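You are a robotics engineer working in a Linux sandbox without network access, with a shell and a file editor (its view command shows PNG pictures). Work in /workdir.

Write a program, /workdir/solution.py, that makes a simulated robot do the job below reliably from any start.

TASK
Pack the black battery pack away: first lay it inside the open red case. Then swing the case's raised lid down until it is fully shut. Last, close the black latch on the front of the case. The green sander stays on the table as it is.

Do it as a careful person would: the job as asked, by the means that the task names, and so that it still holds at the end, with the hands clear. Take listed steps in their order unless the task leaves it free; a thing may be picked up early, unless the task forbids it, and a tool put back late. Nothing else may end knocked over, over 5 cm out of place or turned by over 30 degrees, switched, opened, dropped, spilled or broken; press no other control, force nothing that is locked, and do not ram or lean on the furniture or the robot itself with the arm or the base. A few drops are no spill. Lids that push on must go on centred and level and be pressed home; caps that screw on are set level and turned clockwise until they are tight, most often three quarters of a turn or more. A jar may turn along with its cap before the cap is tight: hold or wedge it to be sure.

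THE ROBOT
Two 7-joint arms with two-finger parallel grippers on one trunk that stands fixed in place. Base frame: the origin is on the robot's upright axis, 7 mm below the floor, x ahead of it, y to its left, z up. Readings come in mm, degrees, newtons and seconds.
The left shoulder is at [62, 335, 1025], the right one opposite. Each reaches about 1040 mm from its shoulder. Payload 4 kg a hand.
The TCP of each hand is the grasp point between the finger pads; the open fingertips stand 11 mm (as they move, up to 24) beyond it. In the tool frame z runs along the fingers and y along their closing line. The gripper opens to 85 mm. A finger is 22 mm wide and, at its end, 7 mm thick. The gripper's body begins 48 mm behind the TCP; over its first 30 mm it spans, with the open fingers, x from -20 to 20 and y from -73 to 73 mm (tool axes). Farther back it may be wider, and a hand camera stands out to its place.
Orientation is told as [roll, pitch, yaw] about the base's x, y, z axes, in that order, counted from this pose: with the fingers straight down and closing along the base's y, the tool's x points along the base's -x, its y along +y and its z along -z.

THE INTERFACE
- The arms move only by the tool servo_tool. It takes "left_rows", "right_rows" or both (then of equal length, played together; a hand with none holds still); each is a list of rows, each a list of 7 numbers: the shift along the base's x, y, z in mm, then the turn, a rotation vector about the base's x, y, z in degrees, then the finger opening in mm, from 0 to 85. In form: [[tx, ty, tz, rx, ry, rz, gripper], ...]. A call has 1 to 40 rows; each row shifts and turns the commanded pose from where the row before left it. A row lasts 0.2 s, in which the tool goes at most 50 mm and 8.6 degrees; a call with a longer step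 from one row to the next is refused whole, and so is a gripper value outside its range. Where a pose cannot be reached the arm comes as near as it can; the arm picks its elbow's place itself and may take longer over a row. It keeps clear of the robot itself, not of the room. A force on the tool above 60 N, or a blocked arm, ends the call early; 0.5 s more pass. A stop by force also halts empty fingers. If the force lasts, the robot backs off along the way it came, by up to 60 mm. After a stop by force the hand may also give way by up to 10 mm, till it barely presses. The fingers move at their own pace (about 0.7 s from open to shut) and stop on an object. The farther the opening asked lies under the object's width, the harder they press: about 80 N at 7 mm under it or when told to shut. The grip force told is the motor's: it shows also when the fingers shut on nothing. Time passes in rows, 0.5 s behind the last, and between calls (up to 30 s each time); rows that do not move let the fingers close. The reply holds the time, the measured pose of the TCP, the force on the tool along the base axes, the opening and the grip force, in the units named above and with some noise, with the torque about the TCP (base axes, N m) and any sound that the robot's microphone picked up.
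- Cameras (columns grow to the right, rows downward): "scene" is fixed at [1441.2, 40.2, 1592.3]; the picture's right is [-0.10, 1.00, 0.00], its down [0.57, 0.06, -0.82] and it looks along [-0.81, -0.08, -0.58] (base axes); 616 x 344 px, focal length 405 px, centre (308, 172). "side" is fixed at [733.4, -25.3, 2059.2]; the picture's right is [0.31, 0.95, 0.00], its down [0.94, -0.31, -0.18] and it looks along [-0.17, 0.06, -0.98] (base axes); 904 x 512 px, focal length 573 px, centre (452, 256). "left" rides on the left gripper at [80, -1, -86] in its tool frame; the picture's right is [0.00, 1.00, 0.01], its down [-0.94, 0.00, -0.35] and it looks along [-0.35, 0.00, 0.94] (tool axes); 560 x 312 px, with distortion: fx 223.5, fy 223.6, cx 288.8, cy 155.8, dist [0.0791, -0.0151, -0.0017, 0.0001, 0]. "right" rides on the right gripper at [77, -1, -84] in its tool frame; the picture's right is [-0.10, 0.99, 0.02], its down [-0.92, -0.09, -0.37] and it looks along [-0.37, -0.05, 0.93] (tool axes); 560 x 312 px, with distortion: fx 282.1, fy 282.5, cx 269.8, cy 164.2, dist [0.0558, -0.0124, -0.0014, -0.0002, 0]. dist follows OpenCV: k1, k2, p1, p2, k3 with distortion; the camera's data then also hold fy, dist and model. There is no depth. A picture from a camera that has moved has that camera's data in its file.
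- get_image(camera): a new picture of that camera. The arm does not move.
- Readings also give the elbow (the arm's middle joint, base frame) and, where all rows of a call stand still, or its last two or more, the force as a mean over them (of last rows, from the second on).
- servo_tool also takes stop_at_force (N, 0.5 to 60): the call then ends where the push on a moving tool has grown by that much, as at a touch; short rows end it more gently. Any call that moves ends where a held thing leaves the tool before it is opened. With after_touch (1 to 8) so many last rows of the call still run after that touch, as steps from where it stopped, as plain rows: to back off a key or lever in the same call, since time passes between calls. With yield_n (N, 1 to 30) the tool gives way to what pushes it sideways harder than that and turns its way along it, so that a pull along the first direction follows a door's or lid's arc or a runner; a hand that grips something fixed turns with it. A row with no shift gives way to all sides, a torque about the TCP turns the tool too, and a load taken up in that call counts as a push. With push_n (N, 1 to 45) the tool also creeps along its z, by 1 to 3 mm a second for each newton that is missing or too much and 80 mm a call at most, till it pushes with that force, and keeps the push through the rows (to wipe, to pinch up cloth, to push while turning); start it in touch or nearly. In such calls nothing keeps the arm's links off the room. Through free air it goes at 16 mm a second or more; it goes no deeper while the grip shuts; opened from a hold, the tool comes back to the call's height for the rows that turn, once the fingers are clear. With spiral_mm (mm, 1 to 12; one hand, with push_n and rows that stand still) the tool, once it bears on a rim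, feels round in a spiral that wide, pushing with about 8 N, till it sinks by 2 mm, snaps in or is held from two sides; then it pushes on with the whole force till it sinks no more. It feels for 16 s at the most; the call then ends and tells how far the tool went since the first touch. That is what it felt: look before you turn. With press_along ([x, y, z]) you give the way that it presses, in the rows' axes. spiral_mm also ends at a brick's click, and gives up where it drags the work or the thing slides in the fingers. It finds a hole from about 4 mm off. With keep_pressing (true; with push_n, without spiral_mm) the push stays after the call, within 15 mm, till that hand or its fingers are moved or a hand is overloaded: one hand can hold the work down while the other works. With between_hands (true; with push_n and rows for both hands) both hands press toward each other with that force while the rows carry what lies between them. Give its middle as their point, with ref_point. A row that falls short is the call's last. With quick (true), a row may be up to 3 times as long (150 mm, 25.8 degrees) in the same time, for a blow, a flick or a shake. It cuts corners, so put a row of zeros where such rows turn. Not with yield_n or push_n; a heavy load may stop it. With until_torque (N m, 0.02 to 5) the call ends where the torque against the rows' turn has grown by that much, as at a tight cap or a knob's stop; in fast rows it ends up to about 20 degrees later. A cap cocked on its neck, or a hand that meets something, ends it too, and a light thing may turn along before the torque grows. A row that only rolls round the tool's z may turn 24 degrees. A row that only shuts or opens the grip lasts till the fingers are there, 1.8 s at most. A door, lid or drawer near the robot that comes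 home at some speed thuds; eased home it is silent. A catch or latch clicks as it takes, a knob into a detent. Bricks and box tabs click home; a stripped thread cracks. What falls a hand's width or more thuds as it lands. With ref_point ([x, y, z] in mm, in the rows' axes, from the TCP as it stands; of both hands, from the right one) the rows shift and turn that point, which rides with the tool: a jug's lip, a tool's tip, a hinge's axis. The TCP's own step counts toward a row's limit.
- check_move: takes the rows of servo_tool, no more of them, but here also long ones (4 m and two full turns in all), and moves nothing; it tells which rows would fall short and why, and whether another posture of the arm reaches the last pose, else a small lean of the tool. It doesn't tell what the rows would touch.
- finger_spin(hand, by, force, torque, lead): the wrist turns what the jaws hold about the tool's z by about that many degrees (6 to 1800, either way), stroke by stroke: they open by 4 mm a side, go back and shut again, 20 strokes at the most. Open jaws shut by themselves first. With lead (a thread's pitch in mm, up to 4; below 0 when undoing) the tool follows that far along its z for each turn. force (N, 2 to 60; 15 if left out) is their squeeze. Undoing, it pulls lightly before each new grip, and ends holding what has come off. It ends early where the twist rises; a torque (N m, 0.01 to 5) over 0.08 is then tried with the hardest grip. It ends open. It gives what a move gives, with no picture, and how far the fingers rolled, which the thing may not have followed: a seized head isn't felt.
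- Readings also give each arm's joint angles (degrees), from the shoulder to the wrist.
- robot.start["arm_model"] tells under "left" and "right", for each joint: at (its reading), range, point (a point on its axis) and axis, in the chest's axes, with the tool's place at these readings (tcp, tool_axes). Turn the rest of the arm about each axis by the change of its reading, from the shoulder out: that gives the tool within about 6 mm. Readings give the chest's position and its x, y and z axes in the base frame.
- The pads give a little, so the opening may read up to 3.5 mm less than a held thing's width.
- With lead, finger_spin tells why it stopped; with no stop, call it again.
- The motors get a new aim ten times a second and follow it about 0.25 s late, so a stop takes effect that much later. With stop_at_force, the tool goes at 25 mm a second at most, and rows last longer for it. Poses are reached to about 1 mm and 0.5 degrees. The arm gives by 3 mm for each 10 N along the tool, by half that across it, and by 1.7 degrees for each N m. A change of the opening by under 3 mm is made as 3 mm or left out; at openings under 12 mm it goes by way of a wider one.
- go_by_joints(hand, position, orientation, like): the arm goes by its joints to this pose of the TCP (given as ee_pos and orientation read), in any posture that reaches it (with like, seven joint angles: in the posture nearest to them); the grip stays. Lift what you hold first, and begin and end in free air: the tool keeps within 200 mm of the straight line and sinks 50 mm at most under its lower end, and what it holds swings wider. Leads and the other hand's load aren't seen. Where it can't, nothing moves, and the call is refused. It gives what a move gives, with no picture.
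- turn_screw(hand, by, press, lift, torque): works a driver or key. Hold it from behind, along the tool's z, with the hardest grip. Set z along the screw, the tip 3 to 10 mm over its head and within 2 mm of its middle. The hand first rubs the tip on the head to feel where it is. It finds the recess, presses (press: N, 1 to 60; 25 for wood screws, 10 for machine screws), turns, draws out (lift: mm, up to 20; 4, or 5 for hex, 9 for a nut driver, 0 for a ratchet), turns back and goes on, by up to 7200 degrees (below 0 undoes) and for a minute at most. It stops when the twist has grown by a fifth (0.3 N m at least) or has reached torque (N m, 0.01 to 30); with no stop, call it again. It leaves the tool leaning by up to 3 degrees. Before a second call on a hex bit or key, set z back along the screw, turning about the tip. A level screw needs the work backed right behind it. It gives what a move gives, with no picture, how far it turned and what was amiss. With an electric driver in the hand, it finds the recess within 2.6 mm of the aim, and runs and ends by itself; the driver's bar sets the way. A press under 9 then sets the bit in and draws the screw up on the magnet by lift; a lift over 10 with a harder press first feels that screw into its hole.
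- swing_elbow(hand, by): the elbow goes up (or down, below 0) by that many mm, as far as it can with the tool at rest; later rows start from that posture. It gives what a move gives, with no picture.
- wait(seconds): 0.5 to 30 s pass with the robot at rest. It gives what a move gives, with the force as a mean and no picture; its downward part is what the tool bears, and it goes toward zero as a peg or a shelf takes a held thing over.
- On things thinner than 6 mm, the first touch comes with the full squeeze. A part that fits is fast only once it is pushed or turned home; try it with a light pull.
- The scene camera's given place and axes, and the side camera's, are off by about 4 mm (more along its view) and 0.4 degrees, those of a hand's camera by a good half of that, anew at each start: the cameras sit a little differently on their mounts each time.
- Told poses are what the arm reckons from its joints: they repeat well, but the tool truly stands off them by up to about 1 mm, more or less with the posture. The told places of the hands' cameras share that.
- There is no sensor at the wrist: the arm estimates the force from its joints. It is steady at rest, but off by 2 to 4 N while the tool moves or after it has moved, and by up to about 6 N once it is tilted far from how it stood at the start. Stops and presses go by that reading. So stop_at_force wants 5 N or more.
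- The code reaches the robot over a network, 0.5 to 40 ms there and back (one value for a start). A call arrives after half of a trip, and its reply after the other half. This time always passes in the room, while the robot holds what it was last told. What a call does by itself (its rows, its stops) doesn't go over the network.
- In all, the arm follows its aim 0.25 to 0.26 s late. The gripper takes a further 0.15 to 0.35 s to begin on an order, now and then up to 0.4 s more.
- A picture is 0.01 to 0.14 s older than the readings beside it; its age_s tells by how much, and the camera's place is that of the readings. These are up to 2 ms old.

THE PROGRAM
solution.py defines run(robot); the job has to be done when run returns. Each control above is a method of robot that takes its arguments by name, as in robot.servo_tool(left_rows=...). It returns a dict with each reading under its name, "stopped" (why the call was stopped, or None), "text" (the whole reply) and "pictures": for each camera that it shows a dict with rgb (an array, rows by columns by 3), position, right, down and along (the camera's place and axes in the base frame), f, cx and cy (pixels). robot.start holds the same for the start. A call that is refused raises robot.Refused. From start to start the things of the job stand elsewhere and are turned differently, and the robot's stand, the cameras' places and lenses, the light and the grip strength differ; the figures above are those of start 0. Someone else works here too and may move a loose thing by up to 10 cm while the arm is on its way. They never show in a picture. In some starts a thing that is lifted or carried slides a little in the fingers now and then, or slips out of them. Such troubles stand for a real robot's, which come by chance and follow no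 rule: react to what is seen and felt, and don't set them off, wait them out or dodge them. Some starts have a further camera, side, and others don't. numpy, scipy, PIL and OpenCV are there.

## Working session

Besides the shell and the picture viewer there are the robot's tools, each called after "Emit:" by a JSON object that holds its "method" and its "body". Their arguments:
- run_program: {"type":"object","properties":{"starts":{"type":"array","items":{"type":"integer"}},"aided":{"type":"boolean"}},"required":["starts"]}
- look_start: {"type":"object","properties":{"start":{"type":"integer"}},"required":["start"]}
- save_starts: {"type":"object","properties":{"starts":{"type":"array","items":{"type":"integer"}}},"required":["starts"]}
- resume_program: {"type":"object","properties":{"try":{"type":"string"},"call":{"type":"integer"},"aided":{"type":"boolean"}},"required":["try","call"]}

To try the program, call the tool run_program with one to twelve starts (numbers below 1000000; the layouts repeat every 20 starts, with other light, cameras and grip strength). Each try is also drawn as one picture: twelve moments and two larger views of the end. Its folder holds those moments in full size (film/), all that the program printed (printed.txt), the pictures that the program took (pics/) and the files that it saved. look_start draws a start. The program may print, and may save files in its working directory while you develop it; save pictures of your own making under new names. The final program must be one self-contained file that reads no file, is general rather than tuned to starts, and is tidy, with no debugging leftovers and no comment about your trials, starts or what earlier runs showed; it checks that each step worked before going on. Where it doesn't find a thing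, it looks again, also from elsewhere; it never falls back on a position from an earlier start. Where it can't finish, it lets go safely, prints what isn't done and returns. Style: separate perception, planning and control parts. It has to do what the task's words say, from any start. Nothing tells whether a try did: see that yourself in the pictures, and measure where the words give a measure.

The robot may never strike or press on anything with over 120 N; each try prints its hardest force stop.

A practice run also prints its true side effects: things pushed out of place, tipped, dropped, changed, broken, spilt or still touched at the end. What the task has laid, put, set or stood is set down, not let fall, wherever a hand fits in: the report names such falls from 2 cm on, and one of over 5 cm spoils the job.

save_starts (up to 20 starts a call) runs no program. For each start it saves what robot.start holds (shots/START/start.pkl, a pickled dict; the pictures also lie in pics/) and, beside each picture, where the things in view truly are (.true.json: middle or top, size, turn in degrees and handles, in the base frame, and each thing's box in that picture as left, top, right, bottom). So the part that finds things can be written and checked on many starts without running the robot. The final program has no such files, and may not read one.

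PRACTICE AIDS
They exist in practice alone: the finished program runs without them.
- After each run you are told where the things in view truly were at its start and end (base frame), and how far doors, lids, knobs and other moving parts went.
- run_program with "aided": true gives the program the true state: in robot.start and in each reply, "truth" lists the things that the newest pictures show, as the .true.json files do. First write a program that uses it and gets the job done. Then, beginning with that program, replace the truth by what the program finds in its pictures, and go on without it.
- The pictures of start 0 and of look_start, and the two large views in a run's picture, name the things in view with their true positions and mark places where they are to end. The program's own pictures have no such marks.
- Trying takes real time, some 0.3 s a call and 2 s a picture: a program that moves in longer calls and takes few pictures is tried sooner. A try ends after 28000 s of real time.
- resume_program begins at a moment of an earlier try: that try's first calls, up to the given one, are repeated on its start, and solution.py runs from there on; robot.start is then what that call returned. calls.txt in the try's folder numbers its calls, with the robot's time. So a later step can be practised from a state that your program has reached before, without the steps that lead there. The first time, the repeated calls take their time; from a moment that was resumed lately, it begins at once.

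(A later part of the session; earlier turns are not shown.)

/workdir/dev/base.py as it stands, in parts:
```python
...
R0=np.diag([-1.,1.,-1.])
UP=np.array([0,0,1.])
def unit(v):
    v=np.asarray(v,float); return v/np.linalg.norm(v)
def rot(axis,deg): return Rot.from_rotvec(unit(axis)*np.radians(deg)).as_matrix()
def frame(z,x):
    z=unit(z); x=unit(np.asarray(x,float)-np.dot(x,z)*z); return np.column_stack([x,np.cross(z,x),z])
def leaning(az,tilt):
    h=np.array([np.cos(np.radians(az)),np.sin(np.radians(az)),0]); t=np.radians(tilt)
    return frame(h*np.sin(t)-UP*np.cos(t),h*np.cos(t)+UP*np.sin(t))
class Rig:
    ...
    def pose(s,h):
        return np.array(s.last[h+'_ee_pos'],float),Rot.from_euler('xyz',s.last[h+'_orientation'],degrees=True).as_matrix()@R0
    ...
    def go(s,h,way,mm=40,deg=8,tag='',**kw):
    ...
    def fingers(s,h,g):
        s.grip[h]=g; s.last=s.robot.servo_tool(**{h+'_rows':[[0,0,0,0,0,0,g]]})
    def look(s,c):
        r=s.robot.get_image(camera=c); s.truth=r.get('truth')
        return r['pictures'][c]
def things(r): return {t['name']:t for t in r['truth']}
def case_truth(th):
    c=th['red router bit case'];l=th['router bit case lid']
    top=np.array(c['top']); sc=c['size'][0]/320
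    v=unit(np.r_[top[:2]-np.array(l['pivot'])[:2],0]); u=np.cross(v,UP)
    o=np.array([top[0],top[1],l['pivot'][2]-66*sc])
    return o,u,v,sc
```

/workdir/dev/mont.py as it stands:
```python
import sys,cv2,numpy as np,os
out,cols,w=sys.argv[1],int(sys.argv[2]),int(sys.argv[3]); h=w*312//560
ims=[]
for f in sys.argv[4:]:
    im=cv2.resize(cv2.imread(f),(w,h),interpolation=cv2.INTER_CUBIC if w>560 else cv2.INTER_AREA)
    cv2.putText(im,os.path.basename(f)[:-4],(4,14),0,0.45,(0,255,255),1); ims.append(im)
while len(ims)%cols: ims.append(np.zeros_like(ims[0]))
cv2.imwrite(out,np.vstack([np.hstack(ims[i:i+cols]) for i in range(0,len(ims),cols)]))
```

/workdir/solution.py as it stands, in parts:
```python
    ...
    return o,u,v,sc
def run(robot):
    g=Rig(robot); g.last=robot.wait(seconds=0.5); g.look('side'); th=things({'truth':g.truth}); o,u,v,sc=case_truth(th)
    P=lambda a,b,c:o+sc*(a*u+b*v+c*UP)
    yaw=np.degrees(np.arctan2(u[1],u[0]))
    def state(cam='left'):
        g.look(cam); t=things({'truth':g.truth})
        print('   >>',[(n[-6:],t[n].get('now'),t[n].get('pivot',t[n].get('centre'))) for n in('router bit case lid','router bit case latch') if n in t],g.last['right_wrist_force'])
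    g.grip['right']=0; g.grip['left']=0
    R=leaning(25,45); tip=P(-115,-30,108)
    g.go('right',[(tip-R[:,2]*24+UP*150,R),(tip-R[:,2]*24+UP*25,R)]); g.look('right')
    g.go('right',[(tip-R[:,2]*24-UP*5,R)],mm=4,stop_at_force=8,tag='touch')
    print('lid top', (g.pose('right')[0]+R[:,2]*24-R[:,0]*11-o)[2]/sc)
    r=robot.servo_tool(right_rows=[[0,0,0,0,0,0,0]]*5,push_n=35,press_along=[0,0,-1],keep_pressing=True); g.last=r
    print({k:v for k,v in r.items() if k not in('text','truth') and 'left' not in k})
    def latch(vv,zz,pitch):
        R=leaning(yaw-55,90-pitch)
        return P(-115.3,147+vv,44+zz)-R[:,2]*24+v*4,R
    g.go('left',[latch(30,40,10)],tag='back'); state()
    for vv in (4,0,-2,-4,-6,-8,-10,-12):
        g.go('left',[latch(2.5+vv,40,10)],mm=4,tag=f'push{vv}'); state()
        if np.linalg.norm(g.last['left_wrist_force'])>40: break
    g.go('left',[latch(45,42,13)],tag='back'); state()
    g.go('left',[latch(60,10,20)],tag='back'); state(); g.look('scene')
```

Emit:
{"method": "resume_program", "body": {"try": "003_start2", "call": 66, "aided": true}}

```text
start 2: the program ran to its end; ended at 96 s after 29 calls; force stops 0; side effects: red case lid is still touched; picture: runs/004_start2/film.png
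truly, at the start (base frame, mm): battery pack middle [387.0, -159.0, 800.0], turned 3.0 degrees; red router bit case top [868.0, 29.0, 781.0], turned 173.0 degrees; router bit case lid middle [840.0, -185.0, 975.0], turned to 105.0 degrees (shut 0.0, open 105.0); router bit case latch middle [771.0, 213.0, 824.0], turned to 80.0 degrees (shut 0.0, open 80.0)
truly, at the end (base frame, mm): router bit case lid middle [877.0, 23.0, 879.0], turned to -0.0 degrees (shut 0.0, open 105.0); router bit case latch middle [773.0, 185.0, 840.0], turned to 0.0 degrees (shut 0.0, open 80.0); detail sander pad middle [637.0, 84.0, 819.0], turned to 0.0 degrees (shut 0.0, open 360.0); detail sander switch middle [571.0, 28.0, 843.0], turned to -0.0 degrees (shut 0.0, open 36.0); router bit case middle [879.0, 47.0, 809.0], turned 175.0 degrees; detail sander middle [540.0, -1.0, 806.0], turned -49.0 degrees; timber batten middle [1016.0, -228.0, 785.0], turned 168.0 degrees
truly, parts that move: router bit case lid turns from 0 (shut) to 105 (open) degrees: 105 at the start, -0 to 105 on the way, -0 at the end; router bit case latch turns from 0 (shut) to 80 (open) degrees: 80 at the start, -0 to 80 on the way, 0 at the end; detail sander switch turns from 0 (shut) to 36 (open) degrees: -0 at the start, -0 to -0 on the way, -0 at the end; detail sander pad turns from 0 (shut) to 360 (open) degrees: 0 at the start, 0 to 0 on the way, 0 at the end
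, (' latch', 5.1, [771.0, 190.0, 821.0])] [-10.2, -4.7, 33.3]
push0 left t 88.6 at [756.5 220.1 866.2] err [0.9 4.5 0.4] F [5.7, 8.2, 0.3] gap 0.0 J [ -6  70  19  77  73 -87 -38] stop  {'right_still pressing with': 35}
   >> [('se lid', -0.0, [854.0, -118.0, 843.0]), (' latch', 4.4, [771.0, 190.0, 821.0])] [-10.4, -4.8, 33.3]
push-2 left t 89.5 at [756.4 219.4 866.4] err [1.  5.9 0.6] F [8.1, 14.5, 0.8] gap 0.0 J [ -6  70  19  77  73 -87 -38] stop  {'right_still pressing with': 35}
   >> [('se lid', -0.0, [854.0, -118.0, 843.0]), (' latch', 3.6, [771.0, 190.0, 821.0])] [-10.3, -4.8, 33.6]
push-4 left t 90.6 at [756.3 214.  866.8] err [1.1 2.5 1. ] F [5.8, 15.9, 3.4] gap 0.0 J [ -6  69  18  78  72 -86 -37] stop  {'right_still pressing with': 35, 'heard': 'click'}
   >> [('se lid', -0.0, [857.0, -120.0, 843.0]), (' latch', -0.0, [771.0, 188.0, 821.0])] [-7.0, -6.7, 32.2]
push-6 left t 91.6 at [756.5 213.9 866.9] err [1.5 4.5 1.1] F [9.7, 20.6, 5.1] gap 0.0 J [ -5  70  20  77  72 -87 -38] stop  {'right_still pressing with': 35}
   >> [('se lid', -0.0, [857.0, -120.0, 843.0]), (' latch', -0.0, [771.0, 188.0, 821.0])] [-9.2, -7.4, 34.1]
push-8 left t 92.5 at [755.1 208.3 866.7] err [0.4 0.9 0.9] F [11.6, 22.4, 6.0] gap 0.0 J [ -4  69  19  78  72 -87 -37] stop  {'right_still pressing with': 35}
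   >> [('se lid', -0.0, [861.0, -124.0, 843.0]), (' latch', -0.0, [770.0, 182.0, 821.0])] [-9.3, -11.3, 35.4]
push-10 left t 93.2 at [755.  208.3 866.6] err [0.5 3.  0.8] F [10.1, 25.5, 6.9] gap 0.0 J [ -5  70  19  78  72 -87 -37] stop  {'right_still pressing with': 35}
   >> [('se lid', -0.0, [861.0, -124.0, 843.0]), (' latch', -0.0, [770.0, 182.0, 821.0])] [-8.9, -11.3, 34.9]
push-12 left t 94.2 at [754.1 203.6 866.6] err [-0.2  0.4  0.8] F [8.8, 26.4, 6.4] gap 0.0 J [ -4  69  19  78  72 -86 -37] stop  {'right_still pressing with': 35}
   >> [('se lid', -0.0, [863.0, -127.0, 843.0]), (' latch', -0.0, [769.0, 178.0, 821.0])] [-8.1, -13.7, 35.8]
back left t 95.2 at [754.7 235.6 862.4] err [ -5.9 -23.5  -6.7] F [2.8, -1.0, 1.5] gap 0.0 J [ -7  70  21  73  77 -88 -42] stop  {'right_still pressing with': 35}
   >> [('se lid', -0.0, [863.0, -122.0, 843.0]), (' latch', 0.0, [773.0, 185.0, 821.0])] [-2.5, -8.3, 32.7]
back left t 96.2 at [763.4 274.7 839. ] err [0.7 1.  0.2] F [4.2, -2.1, 0.6] gap 0.0 J [ -7  70  25  71  79 -85 -45] stop  {'right_still pressing with': 35}
   >> [('se lid', -0.0, [863.0, -122.0, 843.0]), (' latch', 0.0, [773.0, 185.0, 821.0])] [-3.0, -8.4, 33.7]
```

```bash
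cd /workdir; head -7 runs/004_start2/printed.txt | cut -c1-900; ls runs/004_start2/pics | grep png | tr '\n' ' '; P=runs/004_start2/pics; python3 dev/mont.py dev/m.png 3 560 $(ls $P/*right.png | tail -1) $(ls $P/*left.png | tail -1) $(ls $P/*scene.png | tail -1)
```

```text
 right t 80.6 at [730.7  -1.1 929.1] err [-0.3 -0.2  0.7] F [2.5, 1.2, -0.4] gap 0.0 J [28 42  2 86 -2  7  1] stop  {}
touch right t 82.5 at [730.5  -1.5 913.4] err [-0.5 -0.6 15. ] F [0.8, 1.2, 1.4] gap 0.0 J [28 43  2 87 -2  5  1] stop stopped in row 7 (right hand): the force on the tool changed by as much as  {}
lid top 110.1341512106062
{'stopped': None, 'time': 84.0, 'right_ee_pos': [732.6, -0.3, 913.1], 'right_orientation': [-0.2, 46.7, -155.2], 'right_wrist_force': [-9.2, -4.2, 28.3], 'right_mean force': [-5.86, -2.18, 17.63], 'right_still pressing with': 35, 'right_torque': [-0.24, 0.32, -0.12], 'right_finger_gap': 0.0, 'right_grasp_force': 75.6, 'right_joint angles': [27.3, 43.2, 1.7, 88.0, -2.5, 2.1, 0.8], 'right_elbow': [317.9, -202.0, 1331.8], "right joints allow a turn about the tool's z of": [250.0, -250.0], 'chest position': [-0.9, -0.1, 1024.7], 'chest axes': [[1.0, 0.0, 0.001], [0.0, 1.0, 0.0001], [-0.001, -0.0001, 1.0]], 'pictures': {}}
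back left t 85.9 at [759.  243.4 866. ] err [ 0.2 -0.5  0.2] F [4.6, -0.1, 0.8] gap 0.0 J [ -8  71  20  74  74 -89 -39] stop  {'right_still pressing with': 35}
   >> [('se lid', -0.0, [854.0, -118.0, 843.0]), (' latch', 5.4, [771.0, 190.0, 821.0])] [-10.3, -4.6, 33.3]
push4 left t 87.6 at [757.  221.4 866.1] err [0.9 1.7 0.3] F [5.6, 3.9, -0.3] gap 0.0 J [ -6  70  19  77  73 -87 -38] stop  {'right_still pressing with': 35}
082_side.png 085_right.png 090_left.png 092_left.png 094_left.png 096_left.png 098_left.png 101_left.png 103_left.png 105_left.png 107_left.png 109_left.png 111_left.png 112_scene.png 
```

View /workdir/dev/m.png

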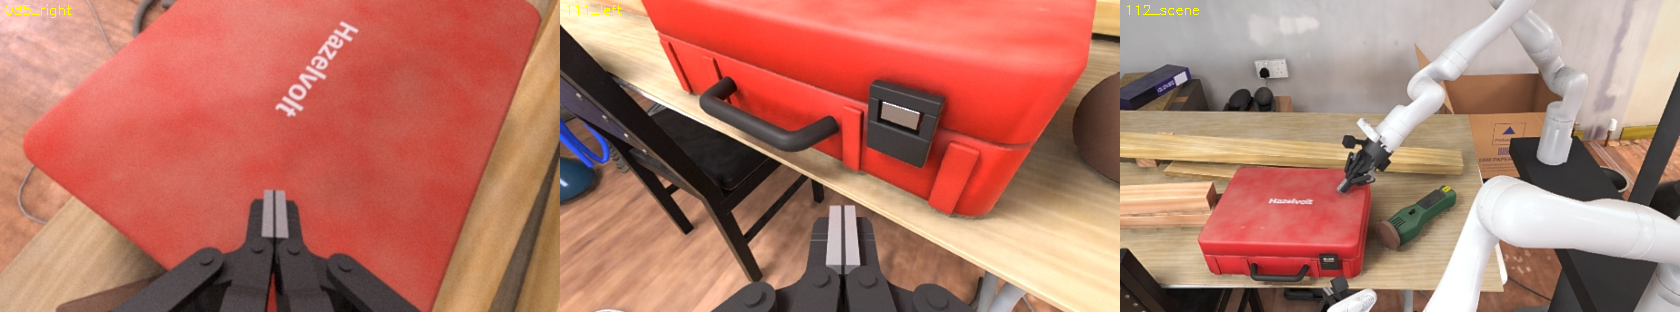

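```bash
cd /workdir && cat > dev/exp4.py <<'E'
def run(robot):
    g=Rig(robot); th=things(robot.start); data=[]
    def snap(tag,*cams):
        for c in cams:
            p=g.look(c); th.update(things({'truth':g.truth})); data.append((tag,c,p,dict(th),{k:v for k,v in g.last.items() if k not in('pictures','truth','text')}))
        pickle.dump(data,open('data.pkl','wb'))
        print('   >>',tag,[(n[-5:],th[n].get('now'),th[n].get('pivot',th[n].get('centre'))) for n in('router bit case lid','router bit case latch','battery pack')])
    def P(a,b,c):
        o,u,v,sc=case_truth(th); return o+sc*(a*u+b*v+c*UP)
    for c,p in robot.start['pictures'].items(): data.append(('start',c,p,dict(th),{k:v for k,v in g.last.items() if k not in('pictures','truth','text')}))
    g.go('right',[([380,-330,1270],rot(UP,-75)@R0),([400,-450,1260],leaning(30,20)),([380,-500,1240],leaning(40,60))])
    g.go('left',[([450,240,1230],rot(UP,80)@R0),([500,280,1210],leaning(-30,15)),([500,300,1200],leaning(-40,60))])
    snap('survey','left','right','scene')
    b=th['battery pack']; c=np.array(b['centre'])
    g.go('left',[(c+[-20,90,230],leaning(-50,40))]); snap('bat0','left')
    b=th['battery pack']; c=np.array(b['centre']); az=(b['yaw']+55+90)%180-90-55
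    R=leaning(az,30); h=unit(R[:,2]*[1,1,0])
    g.go('left',[(c+UP*110-h*25,R)],tag='over'); snap('bat1','left')
    b=th['battery pack']; c=np.array(b['centre']); az=(b['yaw']+55+90)%180-90-55; R=leaning(az,30); gp=c+UP*6
    g.grip['left']=b['size'][1]+12
    g.go('left',[(gp+UP*55,R)],tag='hover'); snap('bat2','left')
    g.go('left',[(gp,R)],mm=10,stop_at_force=10,tag='down')
    hh=g.pose('left')[0][2]-b['foot_top_z'][0]
    g.fingers('left',0)
    g.go('left',[(gp+UP*120,R)],mm=25,tag='lift'); snap('held0','left')
    R=leaning(-25,30)
    g.go('left',[(P(-230,20,180),R)],tag='carry'); snap('held1','left')
    pp=P(-55,25,6)+UP*hh
    g.go('left',[(pp+UP*120,R),(pp+UP*20,R)],tag='carry')
    g.go('left',[(pp-UP*8,R)],mm=3,stop_at_force=8,tag='set')
    g.fingers('left',85)
    g.go('left',[(pp+UP*130,R)],tag='up'); snap('laid','left')
    o,u,v,sc=case_truth(th); yaw=np.degrees(np.arctan2(u[1],u[0]))
    g.go('left',[(P(-300,-20,300),leaning(yaw-15,65))],tag='view'); snap('case','left')
    o,u,v,sc=case_truth(th); yaw=np.degrees(np.arctan2(u[1],u[0]))
    hinge=P(0,-140,66)
    def cage(a,back=0):
        gam=np.radians(np.interp(a,[0,105],[28,-5])); a=np.radians(a); be=np.radians(20)
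        d=v*np.cos(a)+UP*np.sin(a); n=UP*np.cos(a)-v*np.sin(a)
        z=(u*np.cos(be)-d*np.sin(be))*np.cos(gam)-n*np.sin(gam)
        R=frame(z,u*np.sin(be)+d*np.cos(be)); y=R[:,1]*np.sign(R[:,1]@n)
        return hinge+sc*(-180*u+235*d)+y*(40-12)+z*(22-14-back)+z*12*np.tan(gam)*0,R
    g.grip['left']=80
    g.go('left',[cage(105,100)],tag='pre'); snap('precage','left')
    g.go('left',[cage(105)],mm=20,tag='cage')
    g.go('left',[cage(a) for a in np.linspace(100,12,21)],tag='swing')
    p,R=g.pose('left'); y=R[:,1]*np.sign(R[2,1]); z=R[:,2]
    end=P(-180,95,66)+y*(40+7)+z*(10-14)
    g.go('left',[(end+UP*15,R)],mm=8)
    g.go('left',[(end-UP*10,R)],mm=2,stop_at_force=6,tag='end'); snap('ajar','left')
    p,R=g.pose('left')
    g.go('left',[(p-22*u,R)],mm=2,tag='out')
    g.grip['left']=85
    g.go('left',[(p-50*u+UP*30,R),(P(-230,270,200),leaning(yaw-50,70))],tag='away'); snap('shut','left','right','scene')
    o,u,v,sc=case_truth(th); yaw=np.degrees(np.arctan2(u[1],u[0]))
    def latch(vv,zz,pitch):
        R=leaning(yaw-55,90-pitch)
        return P(-115.3,147+vv,44+zz)-R[:,2]*24+v*4,R
    g.go('left',[latch(100,30,20)],tag='front'); snap('latch0','left')
    g.grip['left']=0; g.grip['right']=0
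    R=leaning(yaw+45,45)
    tip=P(-115,-140,92)-v*11
    g.go('right',[(tip-R[:,2]*24+UP*150-v*20,R),(tip-R[:,2]*24-v*15,R)],tag='behind'); snap('back','right')
    g.go('right',[(tip-R[:,2]*24+v*4,R)],mm=2,stop_at_force=5,tag='brace')
    g.go('left',[latch(70,-20,20)],tag='front')
    g.go('left',[latch(30,-18,20)],mm=10,stop_at_force=10,tag='under')
    g.go('left',[latch(30,30,20),latch(45,35,15),latch(35,40,10)],mm=6,tag='liftl'); snap('latch1','left')
    r=g.go('left',[latch(-20,40,10)],mm=2,stop_at_force=12,tag='push')
    p,R=g.pose('left')
    for i in range(14):
        if 'heard' in r or np.linalg.norm(r['left_wrist_force'])>45: break
        r=g.go('left',[(g.pose('left')[0]-v*2,R)],mm=2,tag='more'); print(r['right_wrist_force'])
    r=g.go('left',[latch(45,42,13)],tag='back'); print([l for l in r['text'].split('\n') if not l.startswith(('left_','right_','chest'))])
    g.grip['left']=85
    g.go('left',[latch(100,30,20)],tag='back')
    p,R=g.pose('right'); g.go('right',[(p-v*15,R),(p-v*30+UP*100,R)])
    snap('latch2','left')
E
cat dev/base.py dev/exp4.py > solution.py; sed -i 's/^def run(robot):/def _run(robot):/' solution.py; cat >> solution.py <<'E'
def run(robot):
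    import contextlib
    with open('log.txt','w') as f, contextlib.redirect_stdout(f): _run(robot)
E
```

```text
(no output)
```

Emit:
{"method": "run_program", "body": {"starts": [25,33,39,26], "aided": true}}

```text
start 25: the program ran to its end; ended at 87 s after 50 calls; force stops 0; side effects: none; picture: runs/005_start25/film.png
truly, at the start (base frame, mm): battery pack middle [382.0, -100.0, 819.0], turned -99.0 degrees; red router bit case top [884.0, -38.0, 800.0], turned 166.0 degrees; router bit case lid middle [831.0, -253.0, 997.0], turned to 105.0 degrees (shut 0.0, open 105.0); router bit case latch middle [807.0, 161.0, 843.0], turned to 80.0 degrees (shut 0.0, open 80.0)
truly, at the end (base frame, mm): battery pack middle [833.0, 0.0, 825.0], turned -24.0 degrees; red router bit case top [884.0, -39.0, 800.0], turned 166.0 degrees; router bit case lid middle [884.0, -38.0, 899.0], turned to -0.0 degrees (shut 0.0, open 105.0); router bit case latch middle [802.0, 141.0, 859.0], turned to 0.0 degrees (shut 0.0, open 80.0); detail sander switch middle [592.0, -7.0, 863.0], turned to -0.0 degrees (shut 0.0, open 36.0); detail sander pad middle [668.0, 39.0, 838.0], turned to -0.0 degrees (shut 0.0, open 360.0); detail sander middle [557.0, -33.0, 825.0], turned -57.0 degrees; router bit case middle [890.0, -14.0, 828.0], turned 166.0 degrees; timber batten middle [1006.0, -333.0, 804.0], turned 160.0 degrees; timber stud middle [1063.0, -419.0, 846.0], turned -13.0 degrees
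truly, parts that move: router bit case lid turns from 0 (shut) to 105 (open) degrees: 105 at the start, -0 to 105 on the way, -0 at the end; router bit case latch turns from 0 (shut) to 80 (open) degrees: 80 at the start, -0 to 80 on the way, 0 at the end; detail sander switch turns from 0 (shut) to 36 (open) degrees: -0 at the start, -0 to -0 on the way, -0 at the end; detail sander pad turns from 0 (shut) to 360 (open) degrees: 0 at the start, 0 to 0 on the way, -0 at the end

start 33: the program ran to its end; ended at 93 s after 64 calls; force stops 0; side effects: none; picture: runs/005_start33/film.png
truly, at the start (base frame, mm): battery pack middle [318.0, -148.0, 738.0], turned -78.0 degrees; red router bit case top [750.0, -122.0, 721.0], turned 157.0 degrees; router bit case lid middle [672.0, -307.0, 900.0], turned to 105.0 degrees (shut 0.0, open 105.0); router bit case latch middle [710.0, 66.0, 760.0], turned to 80.0 degrees (shut 0.0, open 80.0); detail sander switch middle [496.0, -66.0, 778.0], turned to -0.0 degrees (shut 0.0, open 36.0); detail sander middle [463.0, -88.0, 744.0], turned -59.0 degrees
truly, at the end (base frame, mm): battery pack middle [727.0, -68.0, 744.0], turned -27.0 degrees; red router bit case top [767.0, -112.0, 721.0], turned 155.0 degrees; router bit case lid middle [702.0, -248.0, 916.0], turned to 83.2 degrees (shut 0.0, open 105.0); router bit case latch middle [727.0, 63.0, 775.0], turned to 0.0 degrees (shut 0.0, open 80.0); detail sander switch middle [497.0, -65.0, 778.0], turned to -0.0 degrees (shut 0.0, open 36.0); detail sander middle [465.0, -88.0, 744.0], turned -58.0 degrees; detail sander pad middle [567.0, -25.0, 755.0], turned to 0.1 degrees (shut 0.0, open 360.0); router bit case middle [777.0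, -91.0, 747.0], turned 155.0 degrees; timber batten middle [862.0, -370.0, 724.0], turned 159.0 degrees; timber stud middle [913.0, -451.0, 763.0], turned -15.0 degrees
truly, parts that move: router bit case lid turns from 0 (shut) to 105 (open) degrees: 105 at the start, 83.2 to 105 on the way, 83.2 at the end; router bit case latch turns from 0 (shut) to 80 (open) degrees: 80 at the start, -0 to 80 on the way, 0 at the end; detail sander switch turns from 0 (shut) to 36 (open) degrees: -0 at the start, -0 to -0 on the way, -0 at the end; detail sander pad turns from 0 (shut) to 360 (open) degrees: 0 at the start, 0 to 0.1 on the way, 0.1 at the end

start 39: the program ran to its end; ended at 95 s after 64 calls; force stops 0; side effects: none; picture: runs/005_start39/film.png
truly, at the start (base frame, mm): battery pack middle [351.0, -79.0, 746.0], turned 93.0 degrees; red router bit case top [766.0, 73.0, 729.0], turned 177.0 degrees; router bit case lid middle [756.0, -130.0, 911.0], turned to 105.0 degrees (shut 0.0, open 105.0); router bit case latch middle [661.0, 239.0, 769.0], turned to 80.0 degrees (shut 0.0, open 80.0); detail sander switch middle [499.0, 76.0, 787.0], turned to -0.0 degrees (shut 0.0, open 36.0); detail sander middle [471.0, 48.0, 752.0], turned -49.0 degrees
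truly, at the end (base frame, mm): battery pack middle [726.0, 89.0, 752.0], turned 153.0 degrees; red router bit case top [777.0, 61.0, 729.0], turned 175.0 degrees; router bit case lid middle [777.0, 62.0, 820.0], turned to -0.0 degrees (shut 0.0, open 105.0); router bit case latch middle [680.0, 230.0, 775.0], turned to 59.8 degrees (shut 0.0, open 80.0); detail sander pad middle [561.0, 129.0, 764.0], turned to -0.6 degrees (shut 0.0, open 360.0); router bit case middle [780.0, 85.0, 755.0], turned 175.0 degrees; detail sander switch middle [499.0, 76.0, 787.0], turned to -0.0 degrees (shut 0.0, open 36.0); detail sander middle [471.0, 48.0, 752.0], turned -49.0 degrees; timber batten middle [920.0, -164.0, 732.0], turned 169.0 degrees; timber stud middle [987.0, -239.0, 772.0], turned -5.0 degrees
truly, parts that move: router bit case lid turns from 0 (shut) to 105 (open) degrees: 105 at the start, -0 to 105 on the way, -0 at the end; router bit case latch turns from 0 (shut) to 80 (open) degrees: 80 at the start, 59.6 to 80 on the way, 59.8 at the end; detail sander switch turns from 0 (shut) to 36 (open) degrees: -0 at the start, -0 to -0 on the way, -0 at the end; detail sander pad turns from 0 (shut) to 360 (open) degrees: -1 at the start, -1 to -0.6 on the way, -0.6 at the end

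start 26: the program ran to its end; ended at 84 s after 50 calls; force stops 0; side effects: none; picture: runs/005_start26/film.png
truly, at the start (base frame, mm): battery pack middle [397.0, -113.0, 817.0], turned 6.0 degrees; red router bit case top [868.0, 95.0, 798.0], turned 180.0 degrees; router bit case lid middle [867.0, -126.0, 996.0], turned to 105.0 degrees (shut 0.0, open 105.0); router bit case latch middle [746.0, 270.0, 842.0], turned to 80.0 degrees (shut 0.0, open 80.0)
truly, at the end (base frame, mm): battery pack middle [398.0, -114.0, 817.0], turned 6.0 degrees; red router bit case top [869.0, 87.0, 798.0], turned -180.0 degrees; router bit case lid middle [868.0, 88.0, 898.0], turned to -0.0 degrees (shut 0.0, open 105.0); router bit case latch middle [746.0, 242.0, 858.0], turned to 0.0 degrees (shut 0.0, open 80.0); detail sander pad middle [640.0, 136.0, 836.0], turned to 0.0 degrees (shut 0.0, open 360.0); detail sander switch middle [575.0, 76.0, 862.0], turned to -0.0 degrees (shut 0.0, open 36.0); detail sander middle [545.0, 44.0, 824.0], turned -46.0 degrees; router bit case middle [869.0, 113.0, 827.0], turned -180.0 degrees; timber batten middle [1042.0, -165.0, 802.0], turned 171.0 degrees; timber stud middle [1116.0, -240.0, 845.0], turned -2.0 degrees
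truly, parts that move: router bit case lid turns from 0 (shut) to 105 (open) degrees: 105 at the start, -0 to 105 on the way, -0 at the end; router bit case latch turns from 0 (shut) to 80 (open) degrees: 80 at the start, -0 to 80 on the way, 0 at the end; detail sander switch turns from 0 (shut) to 36 (open) degrees: -0 at the start, -0 to -0 on the way, -0 at the end; detail sander pad turns from 0 (shut) to 360 (open) degrees: 0 at the start, 0 to 0 on the way, 0 at the end
```

```bash
cd /workdir; f(){ sed -e 's/ stop  {}//' -e 's/ at \[[^]]*\]//' -e 's/the force on the tool changed by as much as//' | cut -c1-220; }; echo 33; grep -A8 '^view' runs/005_start33/log.txt | f; echo 39; grep -A14 '^swing' runs/005_start39/log.txt | f; echo 26; grep -A5 '^over' runs/005_start26/log.txt | f; grep -A20 '^brace' runs/005_start26/log.txt | f;  grep -A2 '^end' runs/005_start2[56]/log.txt -h | f
```

```text
33
view left t 40.0 err [ 0.4  0.6 -0.8] F [-0.9, -0.1, 0.1] gap 85.3 J [ -87  -43 -101  135 -141   54  119]
   >> case [('e lid', 105.0, [698.0, -246.0, 778.0]), ('latch', 80.0, [703.0, 50.0, 757.0]), (' pack', None, [710.0, -79.0, 744.0])]
pre left t 42.4 err [ 35.  128.5 -13. ] F [-0.8, -1.3, -0.5] gap 80.5 J [ -80  -37 -118  127 -172   30  145] stop  {'left hand out of reach, approached as far as the arm can': "row 3 (row 3: the arm would meet the robot'
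   >> precage [('e lid', 105.0, [698.0, -246.0, 778.0]), ('latch', 80.0, [703.0, 50.0, 757.0]), (' pack', None, [710.0, -79.0, 744.0])]
cage left t 43.1 err [-51.3 164.6  22.1] F [-0.8, -1.3, -0.5] gap 80.5 J [ -80  -37 -118  127 -172   31  145] stop  {'left hand out of reach, approached as far as the arm can': "row 1 (row 1: the arm would meet the robot
swing left t 43.8 err [-176.9 -102.8  163.4] F [-0.8, -1.4, -0.5] gap 80.5 J [ -80  -37 -118  127 -172   31  145] stop  {'left hand out of reach, approached as far as the arm can': "row 1 (row 1: the arm would meet the r
 left t 53.0 err [-1.7  0.1  0.7] F [-0.9, -1.1, 1.3] gap 80.5 J [-128  -76 -126  119 -161   81  132]
end left t 54.6 err [-1.1 -0.2 23.4] F [-0.9, -0.8, 1.4] gap 80.5 J [-128  -77 -125  118 -162   81  132] stop stopped in row 6 (left hand):  w {}
   >> ajar [('e lid', 105.0, [698.0, -246.0, 778.0]), ('latch', 80.0, [703.0, 50.0, 757.0]), (' pack', None, [710.0, -79.0, 744.0])]
39
swing left t 48.1 err [ 0.  -0.6  0.1] F [-0.1, -0.6, -2.8] gap 80.3 J [-116 -106  -79  132 -157   92   -7]
 left t 49.0 err [ 0.3  0.4 -1.3] F [1.1, -0.7, -4.8] gap 80.0 J [-116 -108  -81  133 -159   92   -7]
end left t 51.1 err [-0.6  1.  14.8] F [-2.6, 0.9, -1.0] gap 80.3 J [-115 -106  -84  132 -160   91   -4] stop stopped in row 8 (left hand):  w {}
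   >> ajar [('e lid', 3.7, [760.0, -63.0, 787.0]), ('latch', 80.0, [660.0, 222.0, 766.0]), (' pack', None, [714.0, 99.0, 752.0])]
out left t 54.6 err [ 1.3 -0.2  0.4] F [0.5, 0.0, -1.1] gap 80.0 J [-114 -106  -85  136 -160   93   -3] stop  {'heard': 'thud'}
away left t 58.8 err [  1.7 -50.7 -13.8] F [0.2, 0.3, 0.6] gap 85.0 J [-175  -63 -123  129 -111  118  140] stop  {'left hand out of reach, approached as far as the arm can': 'row 12 (row 12: joint 1, 6 at its end (1 is a
   >> shut [('e lid', -0.0, [760.0, -63.0, 787.0]), ('latch', 80.0, [660.0, 222.0, 766.0]), (' pack', None, [714.0, 99.0, 752.0])]
front left t 59.5 err [-87.6 -44.3  92.3] F [-0.1, 0.4, -0.8] gap 85.0 J [-175  -65 -123  126 -112  117  141] stop  {'left hand out of reach, approached as far as the arm can': 'row 1 (row 1: joint 1, 6 at its end (1 is 
   >> latch0 [('e lid', -0.0, [760.0, -63.0, 787.0]), ('latch', 80.0, [660.0, 222.0, 766.0]), (' pack', None, [714.0, 99.0, 752.0])]
behind right t 63.7 err [ 0.3 -0.7  0.3] F [0.4, -1.5, -1.4] gap 0.0 J [  22   44   15  112 -119   34  139]
   >> back [('e lid', -0.0, [760.0, -63.0, 787.0]), ('latch', 80.0, [660.0, 222.0, 766.0]), (' pack', None, [714.0, 99.0, 752.0])]
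brace right t 66.2 err [-1.  -2.1  0.2] F [-0.3, -5.7, 0.3] gap 0.0 J [  24   44   14  111 -121   32  139]
front left t 67.6 err [-74.1 -14.6 122.4] F [0.0, 1.3, 0.6] gap 31.2 J [-176  -68 -124  122 -113  117  142] stop  {'left hand out of reach, approached as far as the arm can': 'row 1 (row 1: joint 1, 6 at its end (1 is at
under left t 72.9 err [-18.    6.8  31. ] F [0.3, 0.1, 0.3] gap 0.0 J [-175  -80 -128  102 -121  114  149] stop stopped in row 13 (left hand):   {}
liftl left t 75.0 err [ 0.3  3.  -3.3] F [1.3, 1.3, 0.4] gap 0.0 J [-175  -81 -125   96 -123  118  147] stop  {'left hand out of reach, approached as far as the arm can': 'row 8 (row 8: joint 1, 6 at its end (1 is at the
26
over left t 17.1 err [-0.   1.1 -0.2] F [0.2, -0.1, 3.2] gap 85.1 J [ 88  35  26  93  19  48 -84]
   >> bat1 [('e lid', 105.0, [867.0, -53.0, 862.0]), ('latch', 80.0, [746.0, 251.0, 839.0]), (' pack', None, [397.0, -113.0, 817.0])]
hover left t 18.5 err [ 0.4  0.1 -0.3] F [0.8, 0.2, 3.4] gap 71.3 J [ 84  40  26  95  19  40 -85]
   >> bat2 [('e lid', 105.0, [867.0, -53.0, 862.0]), ('latch', 80.0, [746.0, 251.0, 839.0]), (' pack', None, [397.0, -113.0, 817.0])]
down left t 21.2 err [-0.6  0.1  0.3] F [0.5, 1.3, 0.7] gap 71.3 J [ 84  45  26  96  18  34 -87]
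lift left t 24.4 err [ -0.4  -0.5 -29. ] F [2.3, -0.2, 3.6] gap 23.5 J [ 85  36  26  92  19  45 -83] stop stopped in row 4 (left hand): the held thing left the tool; the commanded p {}
brace right t 66.5 err [-0.2 -2.6 -0.1] F [-3.2, -2.2, 1.4] gap 0.0 J [ 20  44  14  88 -79  32  97] stop stopped in row 10 (right hand):  {}
front left t 67.9 err [ 0.2 -0.2 -0.5] F [-0.1, 1.5, 5.9] gap 0.0 J [ -9  72  35  78  72 -93 -41]
under left t 70.2 err [-0.1  0.1  0. ] F [0.4, 0.5, 5.7] gap 0.0 J [ -4  70  34  83  70 -91 -39]
liftl left t 73.5 err [-0.3  1.3 -0.4] F [-0.7, 0.1, 6.7] gap 0.0 J [ -8  68  31  83  68 -98 -38]
   >> latch1 [('e lid', -0.0, [867.0, -53.0, 862.0]), ('latch', 36.1, [746.0, 251.0, 839.0]), (' pack', None, [398.0, -114.0, 817.0])]
push left t 79.9 err [-0.1 14.1  1.2] F [0.8, 1.1, 4.0] gap 0.0 J [ -3  67  30  88  66 -95 -36] stop stopped in row 30 (left hand):   {'heard': 'click'}
back left t 80.8 err [ 0.3 -1.1 -1.3] F [0.4, -0.9, 5.8] gap 0.0 J [ -8  67  32  81  71 -96 -40]
['time: 80.8', "left joints allow a turn about the tool's z of: [230.0, -130.0]"]
back left t 82.3 err [0.1 0.3 0.4] F [0.0, -1.0, 5.2] gap 85.1 J [-11  67  37  76  75 -96 -46]
 right t 83.7 err [-0.3  1.1 -0.3] F [-2.3, 0.0, 2.3] gap 0.0 J [ 20  36  21  83 -64  42  80]
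   >> latch2 [('e lid', -0.0, [870.0, -61.0, 862.0]), ('latch', 0.0, [746.0, 242.0, 839.0]), (' pack', None, [398.0, -114.0, 817.0])]
end left t 53.0 err [-0.6  1.2 14.6] F [-1.4, 2.1, 2.0] gap 80.4 J [  30   45   23  107   32  -40 -111] stop stopped in row 9 (left hand):  w {}
   >> ajar [('e lid', 3.3, [849.0, -182.0, 863.0]), ('latch', 80.0, [803.0, 142.0, 840.0]), (' pack', None, [833.0, 1.0, 825.0])]
out left t 56.0 err [-0.  -2.3  0.2] F [-2.1, 0.9, 2.3] gap 80.4 J [  31   44   24  112   30  -43 -109] stop  {'heard': 'thud'}
--
end left t 51.6 err [-0.4  0.9 15.3] F [-1.3, -0.6, 2.7] gap 80.3 J [  39   45   39  121   23  -48 -114] stop stopped in row 9 (left hand):  w {}
   >> ajar [('e lid', 3.7, [867.0, -53.0, 862.0]), ('latch', 80.0, [746.0, 251.0, 839.0]), (' pack', None, [398.0, -114.0, 817.0])]
out left t 54.4 err [ 0.2 -0.8 -0.2] F [0.9, 0.0, 3.0] gap 80.3 J [  40   44   40  125   21  -50 -112] stop  {'heard': 'thud'}
```

```bash
cd /workdir && for s in 33 39 25; do echo $s; grep -v '>>' runs/005_start$s/log.txt | head -14 | sed -E 's/ t [0-9.]+ / /; s/ err .* J / J /; s/ stop.*//' ; done; grep '^pre' runs/005_start33/log.txt | cut -c190-600
```

```text
33
 right at [ 379.6 -500.6 1241. ] J [-86   8 -17  91 -55 102 108]
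 left at [ 500.3  300.  1200.8] J [ 26  -8  51 111 -58  59  92]
 left at [297.7 -58.1 968.4] J [-53 -30 -91 130 -86  29  73]
over left at [ 313.2 -122.9  847.9] J [ -90  -44 -120  117  -91   51  103]
hover left at [ 318.1 -148.4  798.9] J [ -91  -52 -124  115 -100   51  107]
down left at [ 317.9 -148.4  765.3] J [ -92  -57 -125  116 -107   52  112]
lift left at [ 317.4 -147.7  863.7] J [ -89  -44 -121  113  -87   49   96]
carry left at [553.9 -18.9 886.9] J [-104  -53 -109  100  -78   46   49]
carry left at [710.8 -80.3 791.4] J [-123  -73 -115   66  -80   49   34]
set left at [710.8 -79.  771.4] J [-123  -74 -116   66  -82   48   36]
up left at [710.6 -79.3 901.3] J [-123  -66 -110   61  -73   59   27]
view left at [ 477.6  -27.8 1001.7] J [ -87  -43 -101  135 -141   54  119]
pre left at [ 459.1  -95.6 1008.7] J [ -80  -37 -118  127 -172   30  145]
cage left at [ 459.2  -95.3 1008.6] J [ -80  -37 -118  127 -172   31  145]
39
 right at [ 380.2 -500.5 1240.2] J [-25   9  55  94 -60 112 114]
 left at [ 500.4  299.7 1200.6] J [-74  -4 -39 109 -66  69  98]
 left at [332.2  11.5 976. ] J [-63 -38 -73 135 -86  55  88]
over left at [349.  -53.6 855.9] J [ -99  -48 -110  119  -88   69  122]
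hover left at [351.7 -78.7 807.5] J [-100  -55 -115  118  -96   68  124]
down left at [350.8 -79.4 752. ] J [-103  -62 -121  118 -104   68  130]
lift left at [350.4 -78.9 872.7] J [ -97  -47 -110  115  -85   68  114]
carry left at [544.  103.  897.2] J [-109  -52  -98  114  -87   56   73]
carry left at [712.6  99.5 777.9] J [-131  -71 -112   86  -98   56   68]
set left at [714.2  99.  757.8] J [-132  -73 -114   85  -99   54   70]
up left at [712.4  99.9 887.6] J [-130  -62 -106   82  -85   63   58]
view left at [ 474.    66.9 1014.9] J [ -87  -85  -54  141 -119   82   66]
pre left at [ 493.3 -139.1 1034.3] J [ -87 -109  -33   96  -97   78    3]
cage left at [ 584.1 -142.5  999.3] J [ -95 -110  -38   89 -104   70    3]
25
 right at [ 380.3 -499.9 1240.8] J [-28   8  51  93 -60 110 113]
 left at [ 500.6  299.3 1200. ] J [ 16  -6  42 112 -60  61  93]
 left at [ 361.9   -9.7 1048.6] J [ 19  -1 -27 122  -9  20  11]
over left at [385.8 -75.2 928.8] J [ 11  32 -36 102 -13  35  68]
hover left at [ 381.4 -100.   880.4] J [ 17  38 -34 103 -11  27  66]
down left at [382.3 -99.8 835.7] J [ 17  43 -33 106  -9  20  68]
lift left at [ 382.  -100.5  943.2] J [ 15  32 -36  98 -11  38  63]
carry left at [652.6  40.5 984.5] J [30 31  6 84 -5 35  3]
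carry left at [833.1   1.6 862. ] J [24 65  6 39 -8 47  6]
set left at [833.1   2.  846.6] J [24 66  6 39 -9 46  6]
up left at [833.    1.5 972. ] J [24 62  6 24 -8 64  4]
view left at [ 569.8   16.4 1112.2] J [ 43  10  11 119 -11 -14   7]
pre left at [ 556.9 -206.  1128.6] J [ 96  43  57  83  39  23 -69]
cage left at [ 645.6 -228.2 1094.4] J [ 82  50  49  71  36  20 -64]
he arm can': "row 3 (row 3: the arm would meet the robot's body; short by 33.0 mm and 3.0 degrees)"}
```

```bash
cd /workdir && python3 - <<'E'
s=open('dev/exp4.py').read()
a=s.index("    g.go('right',[([380,-330,1270]"); b=s.index("    pp=P(-55,25,6)")
s=s[:a]+'''    def jump(h,p,R):
        sg=1 if h=='left' else -1
        w=np.asarray(p)-R[:,2]*310-[62,335*sg,0]; az=np.degrees(np.arctan2(w[1],w[0]))
        g.last=robot.go_by_joints(hand=h,position=list(map(float,p)),orientation=list(map(float,Rot.from_matrix(R@R0.T).as_euler('xyz',degrees=True))),like=[float(-sg*az),35,0,80,0,40,0])
        print('jump',h,g.last['time'],g.pose(h)[0],g.last[h+'_joint angles'],g.last['stopped'])
    def elbow(h):
        g.last=robot.swing_elbow(hand=h,by=200); print('elbow',g.last['time'],g.last[h+'_joint angles'],[l for l in g.last['text'].split('\\n') if not l.startswith(('left_','right_','chest','time')) and 'allow' not in l])
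    g.go('right',[([420,-330,1270],rot(UP,-35)@R0),([400,-500,1250],rot(UP,-60)@R0)])
    jump('left',P(-200,90,400),leaning(-30,45))
    snap('survey','left','right','scene')
    for att in range(4):
        b=th['battery pack']; c=np.array(b['centre'])
        g.go('left',[(c+[60,20,190],leaning(-40,15))]); snap('bat0','left')
        b=th['battery pack']; c=np.array(b['centre']); az=(b['yaw']+55+90)%180-90-55
        R=leaning(az,30); h=unit(R[:,2]*[1,1,0])
        g.go('left',[(c+UP*110-h*25,R)],tag='over'); snap('bat1','left')
        b=th['battery pack']; c=np.array(b['centre']); az=(b['yaw']+55+90)%180-90-55; R=leaning(az,30); gp=c+UP*6
        g.grip['left']=b['size'][1]+12
        g.go('left',[(gp+UP*55,R)],tag='hover'); snap('bat2','left')
        g.go('left',[(gp,R)],mm=10,stop_at_force=10,tag='down')
        hh=g.pose('left')[0][2]-b['foot_top_z'][0]
        g.fingers('left',0)
        r=g.go('left',[(gp+UP*120,R)],mm=25,tag='lift')
        if not r['stopped']:
            snap('held0','left')
            R=leaning(-25,30)
            r=g.go('left',[(P(-230,20,180),R)],tag='carry')
        if not r['stopped']: snap('held1','left'); break
        g.fingers('left',85); snap('lost','left','scene')
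'''+s[b:]
s=s.replace("g.go('left',[(P(-300,-20,300),leaning(yaw-15,65))],tag='view');","g.go('left',[(P(-220,-20,300),leaning(yaw-15,50))],tag='view'); elbow('left');")
s=s.replace("[28,-5]","[18,-5]").replace("g.go('left',[(p-22*u,R)],mm=2,tag='out')","g.go('left',[(p-9*u-UP*5,R),(p-22*u-UP*5,R)],mm=2,tag='out')")
s=s.replace("(P(-230,270,200),leaning(yaw-50,70))],tag='away');","(P(-200,250,190),leaning(yaw-50,65))],tag='away'); elbow('left');")
s=s.replace("g.go('right',[(tip-R[:,2]*24+UP*150-v*20,R),","jump('right',tip-R[:,2]*24+UP*250-v*20,R); g.go('right',[(tip-R[:,2]*24+UP*150-v*20,R),")
open('dev/exp4.py','w').write(s)
E
cat > dev/mk.sh <<'E'
cat dev/base.py $1 > solution.py; sed -i 's/^def run(robot):/def _run(robot):/' solution.py; cat >> solution.py <<'F'
def run(robot):
    import contextlib
    with open('log.txt','w') as f, contextlib.redirect_stdout(f): _run(robot)
F
E
bash dev/mk.sh dev/exp4.py
```

```text
(no output)
```

Emit:
{"method": "run_program", "body": {"starts": [33,39,26,37], "aided": true}}

```text
start 33: the program ran to its end; ended at 95 s after 64 calls; force stops 0; side effects: none; picture: runs/006_start33/film.png
truly, at the start (base frame, mm): battery pack middle [318.0, -148.0, 738.0], turned -78.0 degrees; red router bit case top [750.0, -122.0, 721.0], turned 157.0 degrees; router bit case lid middle [672.0, -307.0, 900.0], turned to 105.0 degrees (shut 0.0, open 105.0); router bit case latch middle [710.0, 66.0, 760.0], turned to 80.0 degrees (shut 0.0, open 80.0); detail sander switch middle [496.0, -66.0, 778.0], turned to -0.0 degrees (shut 0.0, open 36.0); detail sander middle [463.0, -88.0, 744.0], turned -59.0 degrees
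truly, at the end (base frame, mm): battery pack middle [709.0, -84.0, 744.0], turned -25.0 degrees; red router bit case top [749.0, -127.0, 721.0], turned 158.0 degrees; router bit case lid middle [749.0, -126.0, 811.0], turned to -0.0 degrees (shut 0.0, open 105.0); router bit case latch middle [700.0, 45.0, 775.0], turned to 0.0 degrees (shut 0.0, open 80.0); detail sander switch middle [497.0, -65.0, 778.0], turned to -0.0 degrees (shut 0.0, open 36.0); detail sander pad middle [566.0, -25.0, 755.0], turned to -0.0 degrees (shut 0.0, open 360.0); detail sander middle [464.0, -87.0, 744.0], turned -59.0 degrees; router bit case middle [758.0, -106.0, 747.0], turned 158.0 degrees; timber batten middle [862.0, -370.0, 724.0], turned 159.0 degrees; timber stud middle [913.0, -451.0, 763.0], turned -15.0 degrees
truly, parts that move: router bit case lid turns from 0 (shut) to 105 (open) degrees: 105 at the start, -0 to 105 on the way, -0 at the end; router bit case latch turns from 0 (shut) to 80 (open) degrees: 80 at the start, 0 to 80 on the way, 0 at the end; detail sander switch turns from 0 (shut) to 36 (open) degrees: -0 at the start, -0 to -0 on the way, -0 at the end; detail sander pad turns from 0 (shut) to 360 (open) degrees: 0 at the start, 0 to 0 on the way, -0 at the end

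start 39: the program ran to its end; ended at 92 s after 53 calls; force stops 0; side effects: none; picture: runs/006_start39/film.png
truly, at the start (base frame, mm): battery pack middle [351.0, -79.0, 746.0], turned 93.0 degrees; red router bit case top [766.0, 73.0, 729.0], turned 177.0 degrees; router bit case lid middle [756.0, -130.0, 911.0], turned to 105.0 degrees (shut 0.0, open 105.0); router bit case latch middle [661.0, 239.0, 769.0], turned to 80.0 degrees (shut 0.0, open 80.0); detail sander switch middle [499.0, 76.0, 787.0], turned to -0.0 degrees (shut 0.0, open 36.0); detail sander middle [471.0, 48.0, 752.0], turned -49.0 degrees
truly, at the end (base frame, mm): battery pack middle [715.0, 96.0, 752.0], turned 155.0 degrees; red router bit case top [767.0, 69.0, 729.0], turned 178.0 degrees; router bit case lid middle [767.0, 70.0, 820.0], turned to -0.0 degrees (shut 0.0, open 105.0); router bit case latch middle [661.0, 217.0, 784.0], turned to 0.0 degrees (shut 0.0, open 80.0); detail sander pad middle [562.0, 129.0, 764.0], turned to -0.3 degrees (shut 0.0, open 360.0); detail sander switch middle [499.0, 78.0, 787.0], turned to -0.0 degrees (shut 0.0, open 36.0); detail sander middle [470.0, 50.0, 752.0], turned -49.0 degrees; router bit case middle [768.0, 93.0, 755.0], turned 178.0 degrees; timber batten middle [920.0, -164.0, 732.0], turned 169.0 degrees; timber stud middle [987.0, -239.0, 772.0], turned -5.0 degrees
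truly, parts that move: router bit case lid turns from 0 (shut) to 105 (open) degrees: 105 at the start, -0 to 105 on the way, -0 at the end; router bit case latch turns from 0 (shut) to 80 (open) degrees: 80 at the start, -0 to 80 on the way, 0 at the end; detail sander switch turns from 0 (shut) to 36 (open) degrees: -0 at the start, -0 to -0 on the way, -0 at the end; detail sander pad turns from 0 (shut) to 360 (open) degrees: -1 at the start, -1 to -0.3 on the way, -0.3 at the end

start 26: the program ran to its end; ended at 95 s after 61 calls; force stops 0; side effects: none; picture: runs/006_start26/film.png
truly, at the start (base frame, mm): battery pack middle [397.0, -113.0, 817.0], turned 6.0 degrees; red router bit case top [868.0, 95.0, 798.0], turned 180.0 degrees; router bit case lid middle [867.0, -126.0, 996.0], turned to 105.0 degrees (shut 0.0, open 105.0); router bit case latch middle [746.0, 270.0, 842.0], turned to 80.0 degrees (shut 0.0, open 80.0)
truly, at the end (base frame, mm): battery pack middle [812.0, 115.0, 824.0], turned -25.0 degrees; red router bit case top [869.0, 89.0, 798.0], turned -180.0 degrees; router bit case lid middle [868.0, 90.0, 898.0], turned to -0.0 degrees (shut 0.0, open 105.0); router bit case latch middle [746.0, 244.0, 858.0], turned to 0.0 degrees (shut 0.0, open 80.0); detail sander pad middle [640.0, 136.0, 836.0], turned to 0.0 degrees (shut 0.0, open 360.0); detail sander switch middle [575.0, 76.0, 862.0], turned to -0.0 degrees (shut 0.0, open 36.0); detail sander middle [545.0, 44.0, 824.0], turned -46.0 degrees; router bit case middle [869.0, 115.0, 827.0], turned -180.0 degrees; timber batten middle [1042.0, -165.0, 802.0], turned 171.0 degrees; timber stud middle [1116.0, -240.0, 845.0], turned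 -2.0 degrees
truly, parts that move: router bit case lid turns from 0 (shut) to 105 (open) degrees: 105 at the start, -0 to 105 on the way, -0 at the end; router bit case latch turns from 0 (shut) to 80 (open) degrees: 80 at the start, 0 to 80 on the way, 0 at the end; detail sander switch turns from 0 (shut) to 36 (open) degrees: -0 at the start, -0 to -0 on the way, -0 at the end; detail sander pad turns from 0 (shut) to 360 (open) degrees: 0 at the start, 0 to 0 on the way, 0 at the end

start 37: the program ran to its end; ended at 86 s after 53 calls; force stops 0; side effects: none; picture: runs/006_start37/film.png
truly, at the start (base frame, mm): battery pack middle [434.0, -143.0, 824.0], turned 89.0 degrees; red router bit case top [901.0, 26.0, 804.0], turned 176.0 degrees; router bit case lid middle [887.0, -196.0, 1003.0], turned to 105.0 degrees (shut 0.0, open 105.0); router bit case latch middle [789.0, 209.0, 848.0], turned to 80.0 degrees (shut 0.0, open 80.0)
truly, at the end (base frame, mm): battery pack middle [845.0, 54.0, 830.0], turned 155.0 degrees; red router bit case top [901.0, 23.0, 804.0], turned 177.0 degrees; router bit case lid middle [901.0, 24.0, 905.0], turned to -0.0 degrees (shut 0.0, open 105.0); router bit case latch middle [788.0, 186.0, 864.0], turned to 0.0 degrees (shut 0.0, open 80.0); detail sander pad middle [674.0, 80.0, 843.0], turned to 0.0 degrees (shut 0.0, open 360.0); detail sander switch middle [605.0, 24.0, 868.0], turned to -0.0 degrees (shut 0.0, open 36.0); detail sander middle [574.0, -6.0, 830.0], turned -50.0 degrees; router bit case middle [903.0, 49.0, 833.0], turned 177.0 degrees; timber batten middle [1061.0, -245.0, 808.0], turned 168.0 degrees; timber stud middle [1128.0, -328.0, 851.0], turned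 -6.0 degrees
truly, parts that move: router bit case lid turns from 0 (shut) to 105 (open) degrees: 105 at the start, -0 to 105 on the way, -0 at the end; router bit case latch turns from 0 (shut) to 80 (open) degrees: 80 at the start, 0 to 80 on the way, 0 at the end; detail sander switch turns from 0 (shut) to 36 (open) degrees: -0 at the start, -0 to -0 on the way, -0 at the end; detail sander pad turns from 0 (shut) to 360 (open) degrees: 0 at the start, 0 to 0 on the way, 0 at the end
```

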